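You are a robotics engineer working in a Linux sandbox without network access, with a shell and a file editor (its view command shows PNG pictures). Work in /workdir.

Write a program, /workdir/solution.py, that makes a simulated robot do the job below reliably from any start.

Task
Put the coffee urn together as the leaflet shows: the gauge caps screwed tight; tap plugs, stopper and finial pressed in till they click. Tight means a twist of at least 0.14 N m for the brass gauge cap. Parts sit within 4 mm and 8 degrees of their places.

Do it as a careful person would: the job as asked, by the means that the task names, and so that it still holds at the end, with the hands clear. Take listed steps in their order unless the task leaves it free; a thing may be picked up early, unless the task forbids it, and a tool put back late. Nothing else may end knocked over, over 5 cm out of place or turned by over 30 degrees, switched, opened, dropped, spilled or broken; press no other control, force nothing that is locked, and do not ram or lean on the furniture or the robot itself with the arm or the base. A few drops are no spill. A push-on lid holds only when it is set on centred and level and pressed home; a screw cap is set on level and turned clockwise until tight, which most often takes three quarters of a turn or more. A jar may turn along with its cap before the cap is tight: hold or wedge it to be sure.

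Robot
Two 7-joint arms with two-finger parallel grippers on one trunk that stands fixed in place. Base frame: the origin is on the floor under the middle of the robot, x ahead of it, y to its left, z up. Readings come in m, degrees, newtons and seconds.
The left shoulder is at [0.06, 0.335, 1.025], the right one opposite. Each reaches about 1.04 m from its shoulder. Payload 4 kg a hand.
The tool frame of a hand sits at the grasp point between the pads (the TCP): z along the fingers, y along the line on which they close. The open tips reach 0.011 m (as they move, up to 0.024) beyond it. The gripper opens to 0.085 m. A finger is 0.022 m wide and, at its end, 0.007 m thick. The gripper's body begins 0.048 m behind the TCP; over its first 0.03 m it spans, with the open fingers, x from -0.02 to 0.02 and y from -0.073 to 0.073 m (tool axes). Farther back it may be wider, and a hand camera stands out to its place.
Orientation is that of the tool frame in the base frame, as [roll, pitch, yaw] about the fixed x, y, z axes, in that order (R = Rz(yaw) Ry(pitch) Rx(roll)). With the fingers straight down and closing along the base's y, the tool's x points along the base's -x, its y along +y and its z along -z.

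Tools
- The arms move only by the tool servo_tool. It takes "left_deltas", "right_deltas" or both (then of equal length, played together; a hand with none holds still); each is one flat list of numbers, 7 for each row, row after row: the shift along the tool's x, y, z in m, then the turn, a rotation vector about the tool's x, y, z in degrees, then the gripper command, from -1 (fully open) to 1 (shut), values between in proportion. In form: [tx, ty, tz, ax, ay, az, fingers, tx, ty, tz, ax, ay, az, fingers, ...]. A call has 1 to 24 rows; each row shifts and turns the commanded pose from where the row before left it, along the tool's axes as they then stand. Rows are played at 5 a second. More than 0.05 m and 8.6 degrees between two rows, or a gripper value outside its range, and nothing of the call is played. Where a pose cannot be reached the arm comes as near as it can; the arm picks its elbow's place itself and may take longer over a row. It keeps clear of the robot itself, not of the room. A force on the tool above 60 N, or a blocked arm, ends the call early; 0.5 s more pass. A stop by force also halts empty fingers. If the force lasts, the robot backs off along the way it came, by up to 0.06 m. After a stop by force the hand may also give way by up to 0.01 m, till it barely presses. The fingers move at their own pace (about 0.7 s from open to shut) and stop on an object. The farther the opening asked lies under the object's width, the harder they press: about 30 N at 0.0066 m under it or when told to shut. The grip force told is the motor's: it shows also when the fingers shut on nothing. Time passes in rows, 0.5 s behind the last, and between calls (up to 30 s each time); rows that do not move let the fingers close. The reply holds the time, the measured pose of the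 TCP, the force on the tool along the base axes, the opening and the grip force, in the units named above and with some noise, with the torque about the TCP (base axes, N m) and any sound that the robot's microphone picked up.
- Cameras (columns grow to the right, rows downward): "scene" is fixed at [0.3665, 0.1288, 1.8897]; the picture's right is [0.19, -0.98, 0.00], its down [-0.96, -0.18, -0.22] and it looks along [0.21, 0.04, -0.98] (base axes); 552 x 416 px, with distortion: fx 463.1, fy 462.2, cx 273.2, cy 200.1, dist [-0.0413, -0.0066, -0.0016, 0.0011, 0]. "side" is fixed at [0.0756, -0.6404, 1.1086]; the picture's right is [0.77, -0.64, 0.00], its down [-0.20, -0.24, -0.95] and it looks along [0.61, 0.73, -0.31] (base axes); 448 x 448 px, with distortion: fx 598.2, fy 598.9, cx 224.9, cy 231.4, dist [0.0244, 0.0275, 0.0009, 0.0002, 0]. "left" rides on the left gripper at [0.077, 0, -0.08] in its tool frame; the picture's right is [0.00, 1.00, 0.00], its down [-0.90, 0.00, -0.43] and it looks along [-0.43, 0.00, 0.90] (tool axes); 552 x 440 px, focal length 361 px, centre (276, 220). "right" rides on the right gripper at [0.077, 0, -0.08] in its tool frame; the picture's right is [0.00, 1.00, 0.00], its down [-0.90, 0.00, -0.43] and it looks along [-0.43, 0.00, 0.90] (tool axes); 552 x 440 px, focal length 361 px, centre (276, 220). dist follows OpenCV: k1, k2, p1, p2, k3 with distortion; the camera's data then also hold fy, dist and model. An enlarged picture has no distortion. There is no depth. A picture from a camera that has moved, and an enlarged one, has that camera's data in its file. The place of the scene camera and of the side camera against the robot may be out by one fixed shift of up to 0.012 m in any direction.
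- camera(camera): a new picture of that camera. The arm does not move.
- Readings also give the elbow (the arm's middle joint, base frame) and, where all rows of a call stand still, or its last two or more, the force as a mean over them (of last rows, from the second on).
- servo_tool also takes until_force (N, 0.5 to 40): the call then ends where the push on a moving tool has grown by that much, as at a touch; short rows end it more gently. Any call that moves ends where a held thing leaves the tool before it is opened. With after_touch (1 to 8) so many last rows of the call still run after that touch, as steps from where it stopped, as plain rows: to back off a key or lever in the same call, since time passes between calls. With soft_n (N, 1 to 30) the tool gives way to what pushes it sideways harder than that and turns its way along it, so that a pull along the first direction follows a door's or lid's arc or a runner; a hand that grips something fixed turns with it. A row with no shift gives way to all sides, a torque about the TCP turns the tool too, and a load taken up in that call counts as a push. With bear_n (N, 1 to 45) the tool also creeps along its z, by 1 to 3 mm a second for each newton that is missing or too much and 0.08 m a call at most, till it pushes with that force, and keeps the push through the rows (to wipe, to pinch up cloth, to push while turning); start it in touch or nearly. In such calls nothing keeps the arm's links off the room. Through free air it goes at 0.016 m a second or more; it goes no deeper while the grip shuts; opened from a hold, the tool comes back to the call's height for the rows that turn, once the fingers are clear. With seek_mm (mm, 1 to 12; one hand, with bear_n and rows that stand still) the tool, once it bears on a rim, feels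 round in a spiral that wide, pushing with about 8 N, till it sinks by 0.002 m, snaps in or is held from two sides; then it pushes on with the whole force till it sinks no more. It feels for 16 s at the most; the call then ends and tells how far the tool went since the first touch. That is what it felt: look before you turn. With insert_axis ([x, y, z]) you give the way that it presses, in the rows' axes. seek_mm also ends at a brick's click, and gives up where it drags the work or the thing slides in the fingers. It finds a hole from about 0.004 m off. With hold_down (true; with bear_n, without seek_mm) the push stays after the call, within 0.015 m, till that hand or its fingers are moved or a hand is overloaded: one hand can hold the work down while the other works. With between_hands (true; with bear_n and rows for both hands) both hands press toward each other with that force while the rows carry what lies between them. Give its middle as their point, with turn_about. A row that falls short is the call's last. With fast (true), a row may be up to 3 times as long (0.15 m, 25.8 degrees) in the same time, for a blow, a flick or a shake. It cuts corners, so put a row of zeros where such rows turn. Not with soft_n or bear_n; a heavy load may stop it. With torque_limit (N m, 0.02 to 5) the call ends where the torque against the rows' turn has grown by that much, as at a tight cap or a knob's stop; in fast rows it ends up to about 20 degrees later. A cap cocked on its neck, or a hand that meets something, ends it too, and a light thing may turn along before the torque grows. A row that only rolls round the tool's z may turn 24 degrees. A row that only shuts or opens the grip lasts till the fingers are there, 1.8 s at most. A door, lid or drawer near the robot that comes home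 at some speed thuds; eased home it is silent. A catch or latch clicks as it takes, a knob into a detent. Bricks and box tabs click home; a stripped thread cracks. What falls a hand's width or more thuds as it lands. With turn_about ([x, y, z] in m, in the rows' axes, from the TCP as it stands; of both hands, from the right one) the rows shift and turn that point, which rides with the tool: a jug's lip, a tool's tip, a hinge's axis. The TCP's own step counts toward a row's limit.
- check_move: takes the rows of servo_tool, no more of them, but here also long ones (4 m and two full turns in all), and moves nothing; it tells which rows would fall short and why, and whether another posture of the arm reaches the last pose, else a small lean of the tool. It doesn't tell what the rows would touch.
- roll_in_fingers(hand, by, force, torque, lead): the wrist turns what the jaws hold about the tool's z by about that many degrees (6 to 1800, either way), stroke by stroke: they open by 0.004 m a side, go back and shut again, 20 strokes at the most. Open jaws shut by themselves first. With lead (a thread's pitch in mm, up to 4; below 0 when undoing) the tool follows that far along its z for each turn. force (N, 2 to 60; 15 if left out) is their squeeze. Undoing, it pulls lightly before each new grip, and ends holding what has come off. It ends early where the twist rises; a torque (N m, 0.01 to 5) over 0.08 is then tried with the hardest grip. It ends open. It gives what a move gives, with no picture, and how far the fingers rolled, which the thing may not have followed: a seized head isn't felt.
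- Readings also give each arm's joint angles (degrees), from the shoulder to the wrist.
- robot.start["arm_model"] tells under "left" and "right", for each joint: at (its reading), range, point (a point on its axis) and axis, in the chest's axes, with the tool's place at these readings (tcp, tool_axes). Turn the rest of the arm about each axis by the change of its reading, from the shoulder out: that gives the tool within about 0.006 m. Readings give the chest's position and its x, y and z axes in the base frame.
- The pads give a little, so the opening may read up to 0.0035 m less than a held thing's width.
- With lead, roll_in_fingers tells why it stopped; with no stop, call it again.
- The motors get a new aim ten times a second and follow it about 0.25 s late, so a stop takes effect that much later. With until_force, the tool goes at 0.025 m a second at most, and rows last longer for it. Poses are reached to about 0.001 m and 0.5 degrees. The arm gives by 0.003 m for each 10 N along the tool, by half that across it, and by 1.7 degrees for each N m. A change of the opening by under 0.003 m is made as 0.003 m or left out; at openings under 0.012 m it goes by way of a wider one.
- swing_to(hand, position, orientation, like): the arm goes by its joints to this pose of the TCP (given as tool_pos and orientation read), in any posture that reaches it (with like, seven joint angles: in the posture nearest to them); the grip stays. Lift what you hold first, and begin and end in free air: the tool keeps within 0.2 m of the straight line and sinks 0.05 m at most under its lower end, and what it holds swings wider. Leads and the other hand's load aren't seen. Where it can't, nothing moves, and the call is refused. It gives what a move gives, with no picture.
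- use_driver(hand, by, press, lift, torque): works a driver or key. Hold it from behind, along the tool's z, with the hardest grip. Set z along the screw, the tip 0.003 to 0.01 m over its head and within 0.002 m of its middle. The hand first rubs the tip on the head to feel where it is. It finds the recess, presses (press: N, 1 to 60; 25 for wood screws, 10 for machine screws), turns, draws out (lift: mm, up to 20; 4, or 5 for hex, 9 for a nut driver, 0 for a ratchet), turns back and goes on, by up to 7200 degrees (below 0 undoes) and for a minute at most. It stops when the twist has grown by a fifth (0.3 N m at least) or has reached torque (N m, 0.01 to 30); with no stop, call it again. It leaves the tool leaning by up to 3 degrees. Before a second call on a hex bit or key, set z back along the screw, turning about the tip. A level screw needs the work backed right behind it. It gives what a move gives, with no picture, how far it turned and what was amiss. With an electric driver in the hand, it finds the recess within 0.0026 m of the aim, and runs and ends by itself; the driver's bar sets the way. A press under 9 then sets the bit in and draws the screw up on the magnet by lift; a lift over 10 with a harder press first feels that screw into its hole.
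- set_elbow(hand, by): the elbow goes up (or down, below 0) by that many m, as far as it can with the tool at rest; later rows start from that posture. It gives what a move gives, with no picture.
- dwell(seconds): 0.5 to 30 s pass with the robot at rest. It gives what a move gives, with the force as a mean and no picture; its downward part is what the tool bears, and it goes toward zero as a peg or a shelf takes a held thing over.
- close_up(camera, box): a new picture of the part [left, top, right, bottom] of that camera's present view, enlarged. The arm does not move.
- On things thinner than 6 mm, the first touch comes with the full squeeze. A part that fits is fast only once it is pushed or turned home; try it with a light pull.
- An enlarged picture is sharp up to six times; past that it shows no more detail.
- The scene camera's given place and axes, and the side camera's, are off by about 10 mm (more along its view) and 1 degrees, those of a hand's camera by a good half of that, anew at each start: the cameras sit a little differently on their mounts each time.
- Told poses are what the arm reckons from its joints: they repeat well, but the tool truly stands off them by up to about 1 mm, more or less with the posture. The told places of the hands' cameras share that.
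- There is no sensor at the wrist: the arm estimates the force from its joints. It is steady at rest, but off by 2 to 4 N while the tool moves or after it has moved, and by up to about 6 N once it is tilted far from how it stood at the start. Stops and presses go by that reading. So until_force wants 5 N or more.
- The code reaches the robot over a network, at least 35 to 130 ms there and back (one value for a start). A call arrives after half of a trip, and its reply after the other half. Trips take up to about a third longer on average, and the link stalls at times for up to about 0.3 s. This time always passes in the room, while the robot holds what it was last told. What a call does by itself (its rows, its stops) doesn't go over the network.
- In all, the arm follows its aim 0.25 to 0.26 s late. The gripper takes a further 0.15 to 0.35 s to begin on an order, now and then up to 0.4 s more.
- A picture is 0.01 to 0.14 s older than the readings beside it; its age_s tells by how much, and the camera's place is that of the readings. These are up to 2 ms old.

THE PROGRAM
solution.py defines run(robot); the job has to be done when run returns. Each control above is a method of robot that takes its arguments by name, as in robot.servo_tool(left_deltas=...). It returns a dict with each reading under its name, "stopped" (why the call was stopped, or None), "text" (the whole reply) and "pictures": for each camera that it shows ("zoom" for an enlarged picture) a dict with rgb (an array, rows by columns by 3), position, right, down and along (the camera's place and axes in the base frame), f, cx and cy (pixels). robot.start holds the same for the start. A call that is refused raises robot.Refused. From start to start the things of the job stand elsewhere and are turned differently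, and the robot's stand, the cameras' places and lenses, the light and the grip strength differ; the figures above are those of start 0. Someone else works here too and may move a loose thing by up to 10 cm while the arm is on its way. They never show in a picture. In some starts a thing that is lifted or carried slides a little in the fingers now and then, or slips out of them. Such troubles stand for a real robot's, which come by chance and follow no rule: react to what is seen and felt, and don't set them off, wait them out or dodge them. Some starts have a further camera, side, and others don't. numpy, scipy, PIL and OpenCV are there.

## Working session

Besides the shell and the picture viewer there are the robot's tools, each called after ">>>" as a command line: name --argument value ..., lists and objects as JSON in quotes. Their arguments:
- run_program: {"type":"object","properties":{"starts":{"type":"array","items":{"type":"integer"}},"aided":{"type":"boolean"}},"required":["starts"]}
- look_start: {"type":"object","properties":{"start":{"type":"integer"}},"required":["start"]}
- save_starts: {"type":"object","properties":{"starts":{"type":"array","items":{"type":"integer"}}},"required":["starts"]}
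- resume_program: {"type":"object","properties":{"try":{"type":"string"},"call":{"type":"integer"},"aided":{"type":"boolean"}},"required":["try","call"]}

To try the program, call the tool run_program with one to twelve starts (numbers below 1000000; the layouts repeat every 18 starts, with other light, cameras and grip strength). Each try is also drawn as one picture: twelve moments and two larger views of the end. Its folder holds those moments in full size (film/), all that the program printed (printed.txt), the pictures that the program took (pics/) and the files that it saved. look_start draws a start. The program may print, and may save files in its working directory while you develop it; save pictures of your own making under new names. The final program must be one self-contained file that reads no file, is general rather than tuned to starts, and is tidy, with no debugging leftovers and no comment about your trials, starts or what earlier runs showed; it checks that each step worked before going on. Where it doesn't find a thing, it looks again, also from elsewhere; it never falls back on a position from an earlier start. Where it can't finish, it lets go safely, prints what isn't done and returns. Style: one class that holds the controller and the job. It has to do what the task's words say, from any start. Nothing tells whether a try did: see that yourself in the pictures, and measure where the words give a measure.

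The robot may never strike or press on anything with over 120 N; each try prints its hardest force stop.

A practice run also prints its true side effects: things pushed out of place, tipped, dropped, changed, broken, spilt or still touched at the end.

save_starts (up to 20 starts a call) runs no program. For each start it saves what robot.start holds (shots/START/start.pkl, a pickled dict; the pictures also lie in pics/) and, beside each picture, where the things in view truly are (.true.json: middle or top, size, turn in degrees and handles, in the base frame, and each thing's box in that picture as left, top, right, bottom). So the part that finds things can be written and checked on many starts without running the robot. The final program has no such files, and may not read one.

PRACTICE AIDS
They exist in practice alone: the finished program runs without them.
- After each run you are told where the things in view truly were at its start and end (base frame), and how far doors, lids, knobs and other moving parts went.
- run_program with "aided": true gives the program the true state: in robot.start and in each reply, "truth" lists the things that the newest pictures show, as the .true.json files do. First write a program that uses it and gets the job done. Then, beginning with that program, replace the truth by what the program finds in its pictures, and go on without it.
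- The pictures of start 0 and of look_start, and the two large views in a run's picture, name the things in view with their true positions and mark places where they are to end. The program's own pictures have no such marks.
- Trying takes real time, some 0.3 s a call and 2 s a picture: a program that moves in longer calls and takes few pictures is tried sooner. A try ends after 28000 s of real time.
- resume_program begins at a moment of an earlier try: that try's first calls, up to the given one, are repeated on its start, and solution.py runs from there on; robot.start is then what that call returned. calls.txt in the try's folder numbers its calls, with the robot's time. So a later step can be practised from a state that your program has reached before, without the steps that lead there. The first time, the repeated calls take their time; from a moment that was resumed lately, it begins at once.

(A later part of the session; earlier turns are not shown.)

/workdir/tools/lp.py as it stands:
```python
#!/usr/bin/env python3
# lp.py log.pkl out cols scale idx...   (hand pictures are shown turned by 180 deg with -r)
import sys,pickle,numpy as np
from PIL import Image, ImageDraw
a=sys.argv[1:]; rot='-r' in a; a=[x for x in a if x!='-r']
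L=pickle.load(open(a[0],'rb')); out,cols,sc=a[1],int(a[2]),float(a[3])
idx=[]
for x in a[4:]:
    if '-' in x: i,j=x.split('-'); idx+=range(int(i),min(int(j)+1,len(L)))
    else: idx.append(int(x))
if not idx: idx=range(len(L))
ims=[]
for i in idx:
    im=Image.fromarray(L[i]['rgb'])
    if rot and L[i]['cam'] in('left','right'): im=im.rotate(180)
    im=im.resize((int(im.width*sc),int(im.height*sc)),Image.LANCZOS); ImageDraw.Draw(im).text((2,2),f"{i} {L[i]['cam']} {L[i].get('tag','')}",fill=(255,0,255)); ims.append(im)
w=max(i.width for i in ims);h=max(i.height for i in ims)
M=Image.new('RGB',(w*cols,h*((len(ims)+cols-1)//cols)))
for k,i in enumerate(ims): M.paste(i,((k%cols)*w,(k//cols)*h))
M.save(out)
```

```bash
cd /workdir; grep -v "np.float" runs/004_start0/printed.txt | cut -c1-330; L=runs/004_start0/log.pkl; tools/lp.py $L v/a.png 3 1.15 -r 1 2 3 13 14 15 16 17 128;  tools/lp.py $L v/b.png 3 1.15 -r 129 130 131 132 123 124 31 32 33
```

```text
t=1.6 (0.5s) right [ 0.3493 -0.3999  1.1001] err [-0.7  0.1  0.1] [ 0.3 -0.3  0.1] F=[-0.1, -0.8, 0.7] T=[0.0, 0.06, -0.05] w=0.0853 gf=0.1 stop=None ["right joints allow a turn about the tool's z of: [360.0, -50.0]"]
t=3.0 (0.4s) left [0.4492 0.2003 1.1504] err [-0.8  0.3  0.4] [-0.  -0.1 -0.1] F=[-1.4, 0.3, 0.4] T=[-0.12, -0.36, 0.1] w=0.0853 gf=0.1 stop=None ["left joints allow a turn about the tool's z of: [60.0, -340.0]"]
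t=5.1 (0.5s) left [0.573  0.0898 1.0945] err [ 0.6 -0.2 -0.6] [ 0.1 -0.  -0.1] F=[0.2, 0.8, -2.5] T=[-0.37, 0.03, -0.04] w=0.0853 gf=0.0 stop=None ["left joints allow a turn about the tool's z of: [40.0, -340.0]"]
pic 0 left None 0,0 0.9s
t=6.9 (0.3s) left [0.5986 0.09   1.0987] err [-62.3   0.   -8.1] [ -0.21 -14.2   -0.05] F=[0.9, -0.1, 0.0] T=[-0.28, 0.04, -0.09] w=0.0853 gf=0.0 stop=None ['left hand out of reach, approached as far as the arm can: row 1 (row 1: joint 6 at its end (1 is at the shoulder); short by 0.004 m and 1.0 degrees)', "left joints allow a 
pic 6 left None 0,-20 0.4s
t=10.7 (0.8s) left [0.4114 0.0897 1.0255] err [ 0.3 -0.3 -0.5] [ 0.25 -0.1   0.17] F=[1.4, 1.9, -0.9] T=[-0.27, 0.07, -0.21] w=0.0853 gf=0.0 stop=None ["left joints allow a turn about the tool's z of: [80.0, -270.0]"]
pic 12 left None 0,35 0.8s
t=13.4 (0.6s) left [0.4992 0.1502 1.1202] err [-0.8  0.2  0.2] [-0.5  0.1 -0.3] F=[-0.1, -1.3, -0.4] T=[-0.11, -0.03, -0.09] w=0.0853 gf=0.1 stop=None ["left joints allow a turn about the tool's z of: [30.0, -350.0]"]
t=15.7 (0.8s) left [0.56   0.0139 1.0766] err [ 1.2  0.4 -1.3] [0.49 0.02 0.37] F=[-1.2, 0.7, -0.9] T=[-0.07, -0.16, -0.01] w=0.0853 gf=0.0 stop=None ["left joints allow a turn about the tool's z of: [80.0, -290.0]"]
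pic 18 left None 40,10 0.5s
t=18.2 (0.6s) left [0.6061 0.0127 1.0904] err [-13.9   0.3  -4.7] [  2.03  -0.9  -11.11] F=[-1.3, 0.2, -0.9] T=[-0.26, -0.32, -0.12] w=0.0853 gf=0.0 stop=None ['left hand out of reach, approached as far as the arm can: row 6 (row 6: joint 6 at its end (1 is at the shoulder); short by 0.005 m and 4.0 degrees)', "left joints allow
pic 24 left None 90,0 0.4s
t=21.4 (0.7s) left [0.5499 0.1509 1.1197] err [-0.1  0.9 -0.3] [-0.07 -0.21 -0.07] F=[-0.6, 0.5, -1.2] T=[-0.22, -0.22, 0.02] w=0.0853 gf=0.1 stop=None ["left joints allow a turn about the tool's z of: [190.0, -220.0]"]
t=23.4 (0.7s) left [0.598  0.0948 1.1057] err [ 0.7 -1.   0.8] [-0.02 -0.1  -0.  ] F=[0.4, 2.4, -1.9] T=[-0.39, -0.21, -0.2] w=0.0853 gf=0.0 stop=None ["left joints allow a turn about the tool's z of: [210.0, -200.0]"]
pic 30 left None 170,-25 0.4s
t=26.6 (0.6s) left [0.6387 0.0975 1.1062] err [-0.1  0.1 -0.6] [ 0.2  -0.09 -0.17] F=[-0.9, -0.1, -2.7] T=[-0.27, -0.37, 0.0] w=0.0853 gf=0.0 stop=None ["left joints allow a turn about the tool's z of: [250.0, -120.0]"]
pic 36 left None 220,-15 0.6s
t=29.8 (0.7s) left [0.6298 0.168  1.0952] err [-0.2  0.4  0.1] [-0.1  0.4  0.3] F=[0.7, -1.2, -0.4] T=[-0.02, 0.01, -0.1] w=0.0853 gf=0.1 stop=None ["left joints allow a turn about the tool's z of: [290.0, -80.0]"]
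pic 42 left None 270,0 0.5s
t=32.8 (0.7s) left [0.5188 0.2468 1.0646] err [ 0.4 -0.1 -0.2] [ 0.12 -0.14 -0.22] F=[0.3, 1.5, -1.6] T=[-0.45, -0.02, -0.06] w=0.0853 gf=0.1 stop=None ["left joints allow a turn about the tool's z of: [300.0, -60.0]"]
pic 48 left None 310,25 0.7s
pic 54 side None  0.6s
pic 55 right None  0.5s
t=35.2 (0.4s) left [0.4992 0.3504 1.0998] err [-0.8  0.4 -0.2] [-0.36  0.02  0.1 ] F=[-0.5, 0.1, -1.4] T=[-0.17, -0.25, -0.05] w=0.0853 gf=0.1 stop=None ["left joints allow a turn about the tool's z of: [300.0, -70.0]"]
t=37.4 (0.7s) left [0.6606 0.485  1.0317] err [0.6 0.2 0.5] [ 0.2 -0.1 -0.2] F=[0.5, 0.7, -0.2] T=[-0.39, -0.04, -0.06] w=0.0853 gf=0.1 stop=None ["left joints allow a turn about the tool's z of: [260.0, -110.0]"]
pic 56 left None 270,0 0.6s
t=41.6 (1.0s) left [0.6274 0.3899 1.0456] err [ 0.3 -0.1  0.7] [ 0.18 -0.1   0.28] F=[0.4, -0.1, -1.4] T=[-0.21, -0.07, -0.13] w=0.0853 gf=0.0 stop=None ["left joints allow a turn about the tool's z of: [210.0, -230.0]"]
pic 62 left None 180,-25 0.5s
t=45.9 (1.0s) left [0.6596 0.2948 1.0311] err [-0.4 -0.4 -0.1] [ 0.   0.1 -0.2] F=[-0.8, 1.4, -0.2] T=[-0.45, -0.19, -0.02] w=0.0853 gf=0.1 stop=None ["left joints allow a turn about the tool's z of: [100.0, -280.0]"]
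pic 68 left None 90,0 0.7s
t=50.0 (0.9s) left [0.5649 0.3896 1.0305] err [-0.3 -0.4 -0.7] [-0.  -0.2  0. ] F=[-0.8, 0.5, -1.0] T=[-0.19, -0.28, -0.2] w=0.0853 gf=0.0 stop=None ["left joints allow a turn about the tool's z of: [30.0, -360.0]"]
pic 74 left None 0,0 0.4s
t=53.2 (0.7s) left [0.3959 0.3904 0.93  ] err [48.9  0.4 31.5] [-0.02 10.5   0.2 ] F=[0.6, 1.7, -3.4] T=[-0.26, -0.24, -0.24] w=0.0853 gf=0.0 stop=None ['left hand out of reach, approached as far as the arm can: row 6 (row 6: joint 4 at its end (1 is at the shoulder); short by 0.022 m and 4.0 degrees)', "left joints allow a turn
pic 80 left None 0,45 0.7s
t=56.4 (0.7s) left [0.4007 0.45   1.0997] err [ 0.7  0.  -0.3] [-0.4 -0.1 -0. ] F=[0.1, -1.7, 0.3] T=[-0.01, -0.02, 0.11] w=0.0853 gf=0.1 stop=None ["left joints allow a turn about the tool's z of: [40.0, -360.0]"]
t=59.2 (0.8s) right [ 0.574  -0.1698  1.0129] err [ 0.2  0.2 -0.2] [-0.1  0.1  0. ] F=[0.5, -0.9, 0.1] T=[0.12, 0.07, -0.09] w=0.0853 gf=0.3 stop=None ["right joints allow a turn about the tool's z of: [350.0, -50.0]"]
pic 86 right None 0,0 0.7s
t=63.3 (1.1s) right [ 0.3944 -0.1696  0.9011] err [19.1  0.4 12.6] [ 0.15  4.5  -0.06] F=[-0.7, 1.4, 3.4] T=[-0.17, 0.28, -0.19] w=0.0853 gf=0.0 stop=None ['right hand out of reach, approached as far as the arm can: row 6 (row 6: joint 4 at its end (1 is at the shoulder); short by 0.023 m and 4.0 degrees)', "right joints allow a
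pic 93 right None 0,45 0.6s
t=65.1 (0.3s) right [ 0.3956 -0.1708  0.9014] err [-99.6 195.6 -34.4] [  2.56  -5.07 -49.54] F=[-0.8, 1.5, 3.9] T=[-0.17, 0.35, -0.19] w=0.0853 gf=0.1 stop=None ['right hand out of reach, approached as far as the arm can: row 1 (row 1: joint 4 at its end (1 is at the shoulder); short by 0.031 m and 7.0 degrees)', "right joints a
pic 100 right None 50,35 0.6s
t=69.7 (1.3s) right [ 0.573  -0.2296  0.9764] err [-87.   26.6 -36.7] [ 10.76  -9.97 -28.04] F=[0.1, 0.1, -0.7] T=[0.04, -0.08, -0.13] w=0.0853 gf=0.1 stop=None ['right hand out of reach, approached as far as the arm can: row 9 (row 9: joint 7 at its end (1 is at the shoulder); short by 0.006 m and 2.0 degrees)', "right joints a
pic 107 right None 90,0 0.5s
t=71.6 (0.4s) right [ 0.5741 -0.2282  0.9766] err [-52.8 -58.2 -48.3] [  42.23   15.14 -110.39] F=[-0.8, -0.4, 0.6] T=[-0.02, 0.06, -0.11] w=0.0853 gf=0.1 stop=None ['right hand out of reach, approached as far as the arm can: row 1 (row 1: joint 7 at its end (1 is at the shoulder); short by 0.005 m and 6.0 degrees)', "right join
pic 114 right None 180,-25 0.4s
t=73.4 (0.3s) right [ 0.5689 -0.2291  0.9803] err [118.9 -29.1 -99.7] [  9.91 -10.   -26.44] F=[1.0, 0.0, 0.2] T=[-0.05, 0.23, -0.11] w=0.0853 gf=0.1 stop=None ['right hand out of reach, approached as far as the arm can: row 1 (row 1: joint 6, 7 at its end (1 is at the shoulder); short by 0.027 m and 5.0 degrees)', "right joints
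t=75.2 (0.5s) right [ 0.5301 -0.1166  1.0264] err [-0.4  0.3  0.4] [-0.22  0.41  0.27] F=[0.2, -1.3, 1.6] T=[0.28, 0.09, 0.25] w=0.0853 gf=0.2 stop=None ["right joints allow a turn about the tool's z of: [360.0, -10.0]"]
pic 121 right None 60,35 0.8s
t=78.7 (0.9s) right [ 0.432  -0.0481  0.9207] err [11.5 -5.6 10.4] [-1.29  1.2   2.75] F=[-0.9, 1.2, 2.3] T=[-0.06, 0.1, -0.22] w=0.0853 gf=0.0 stop=None ['right hand out of reach, approached as far as the arm can: row 5 (row 5: joint 4 at its end (1 is at the shoulder); short by 0.017 m and 3.0 degrees)', "right joints allow a 
pic 127 right None 30,55 0.6s
```

View /workdir/v/a.png

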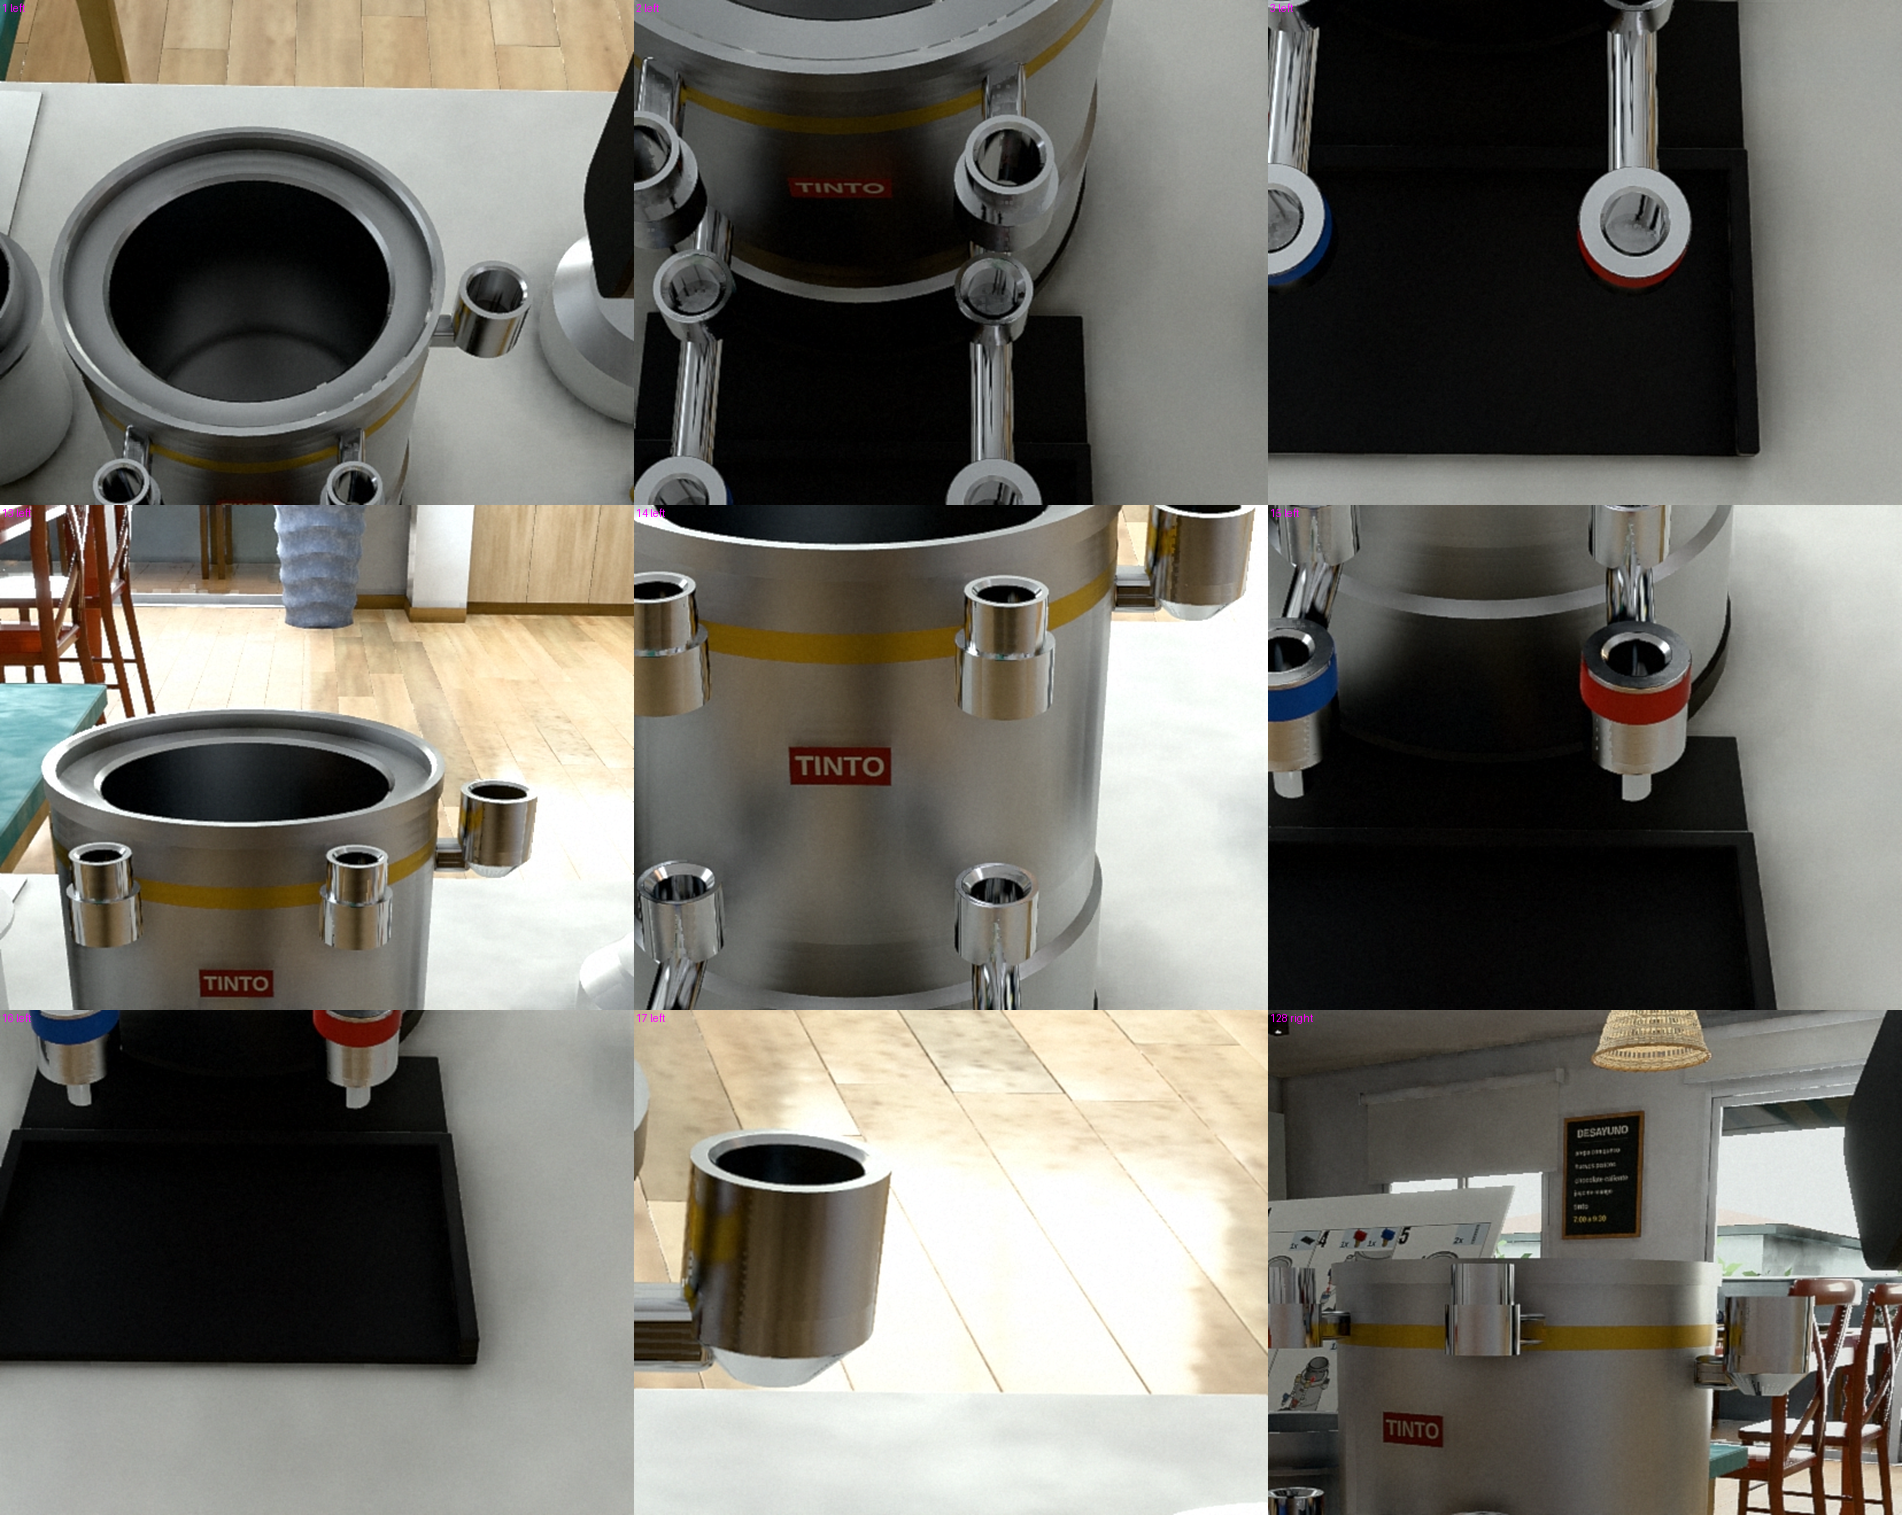

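View /workdir/v/b.png

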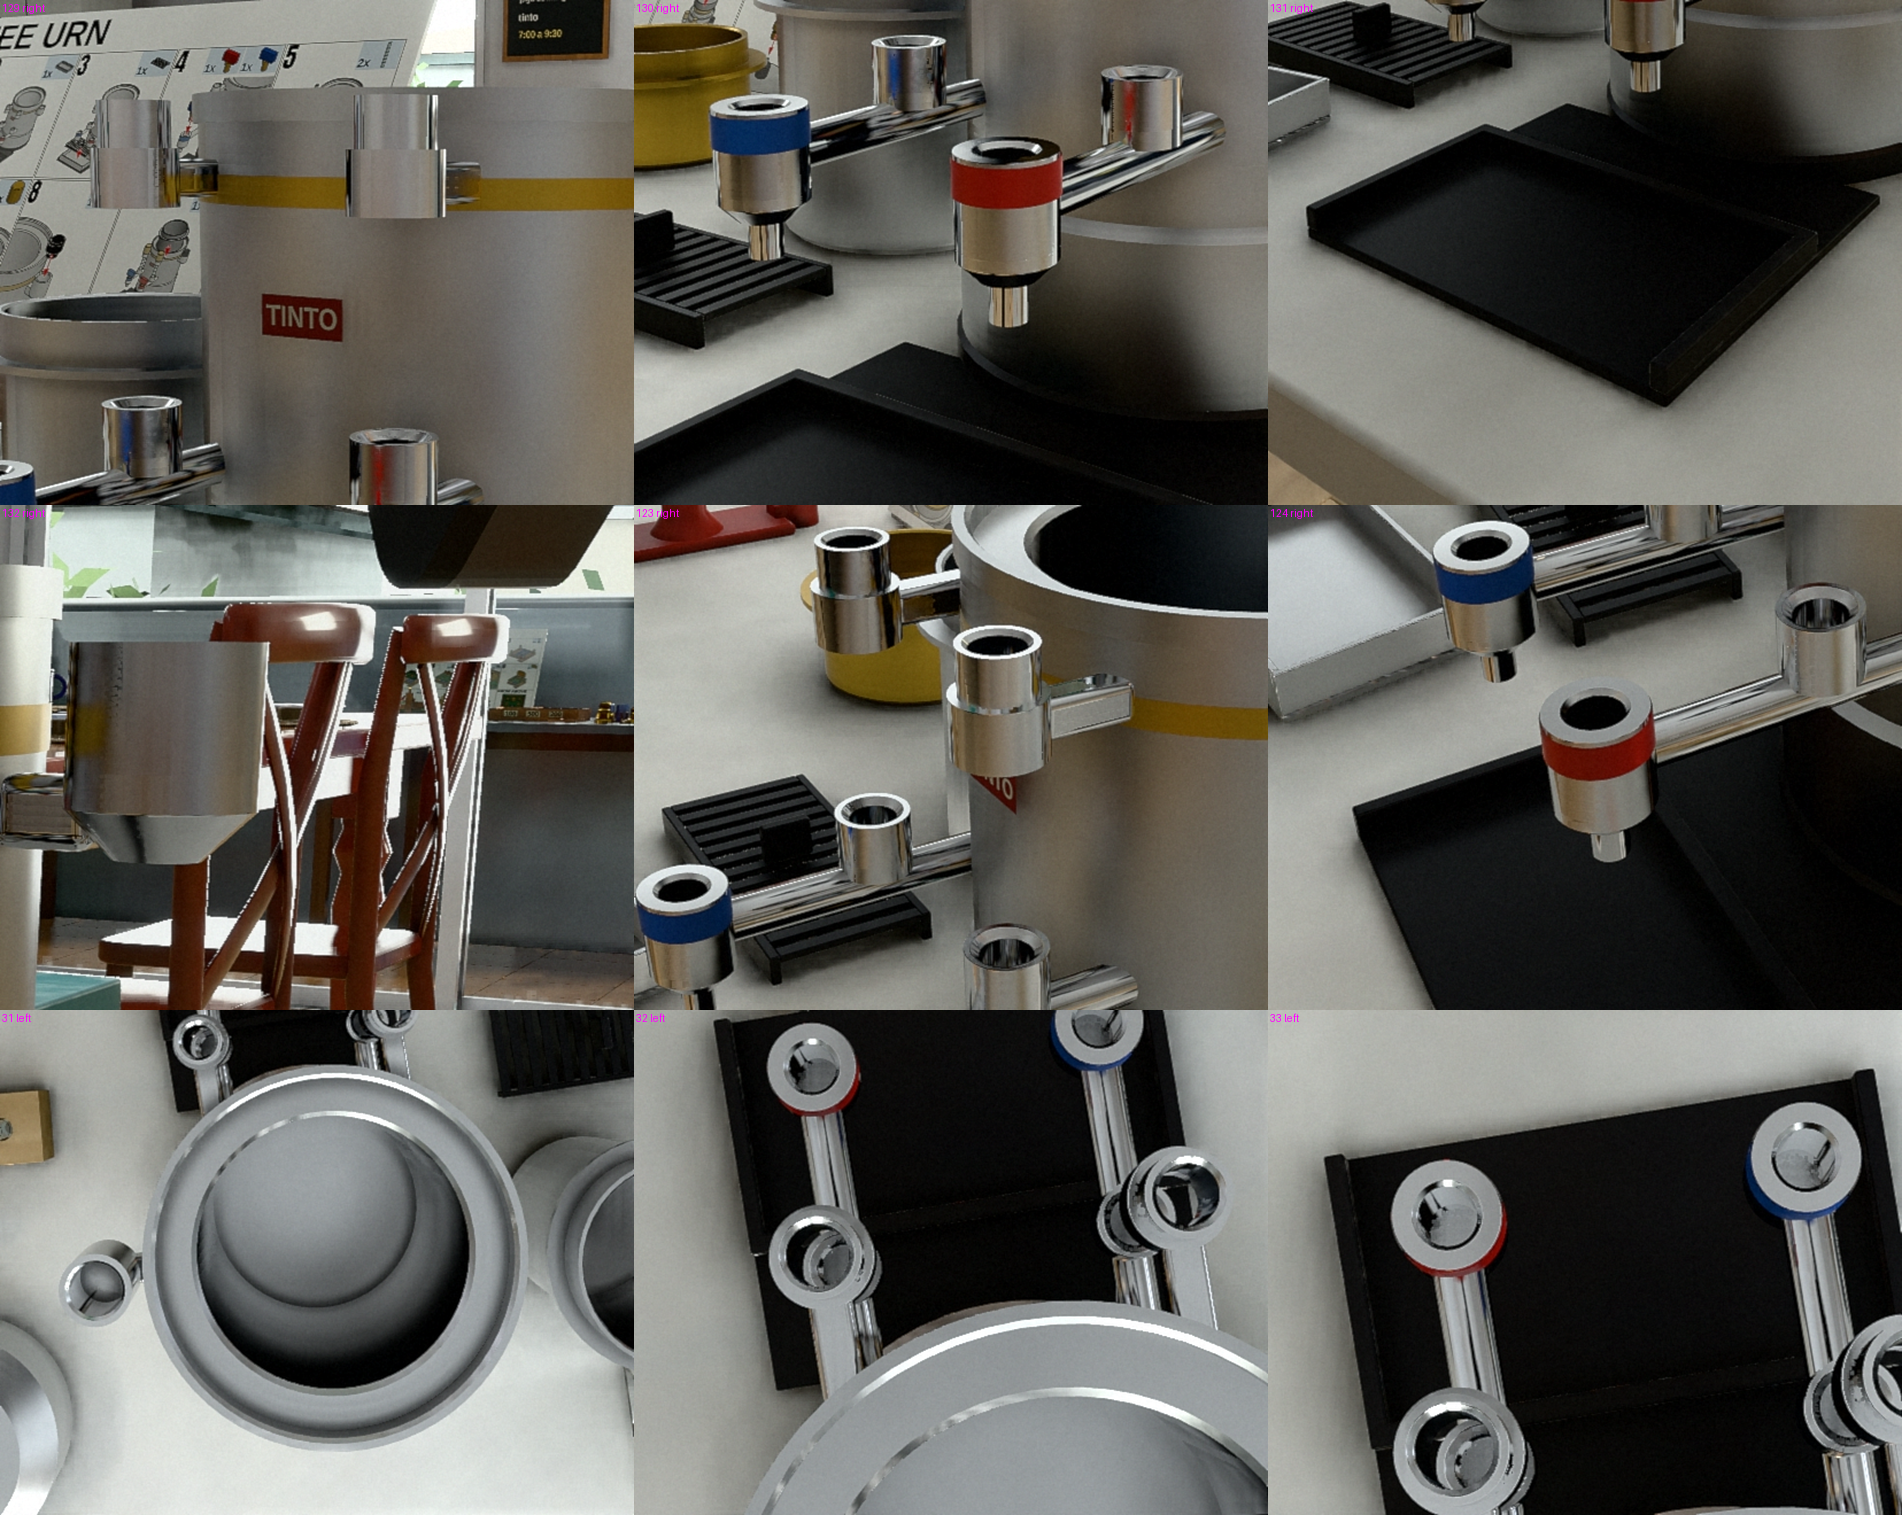

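```bash
cd /workdir; L=runs/004_start0/log.pkl; tools/lp.py $L v/a.png 3 1.15 -r 81 82 83 84 85 63 64 65 66;  tools/lp.py $L v/b.png 3 1.15 -r 94 95 96 97 98 99 54 55 90
```

```text
(no output)
```

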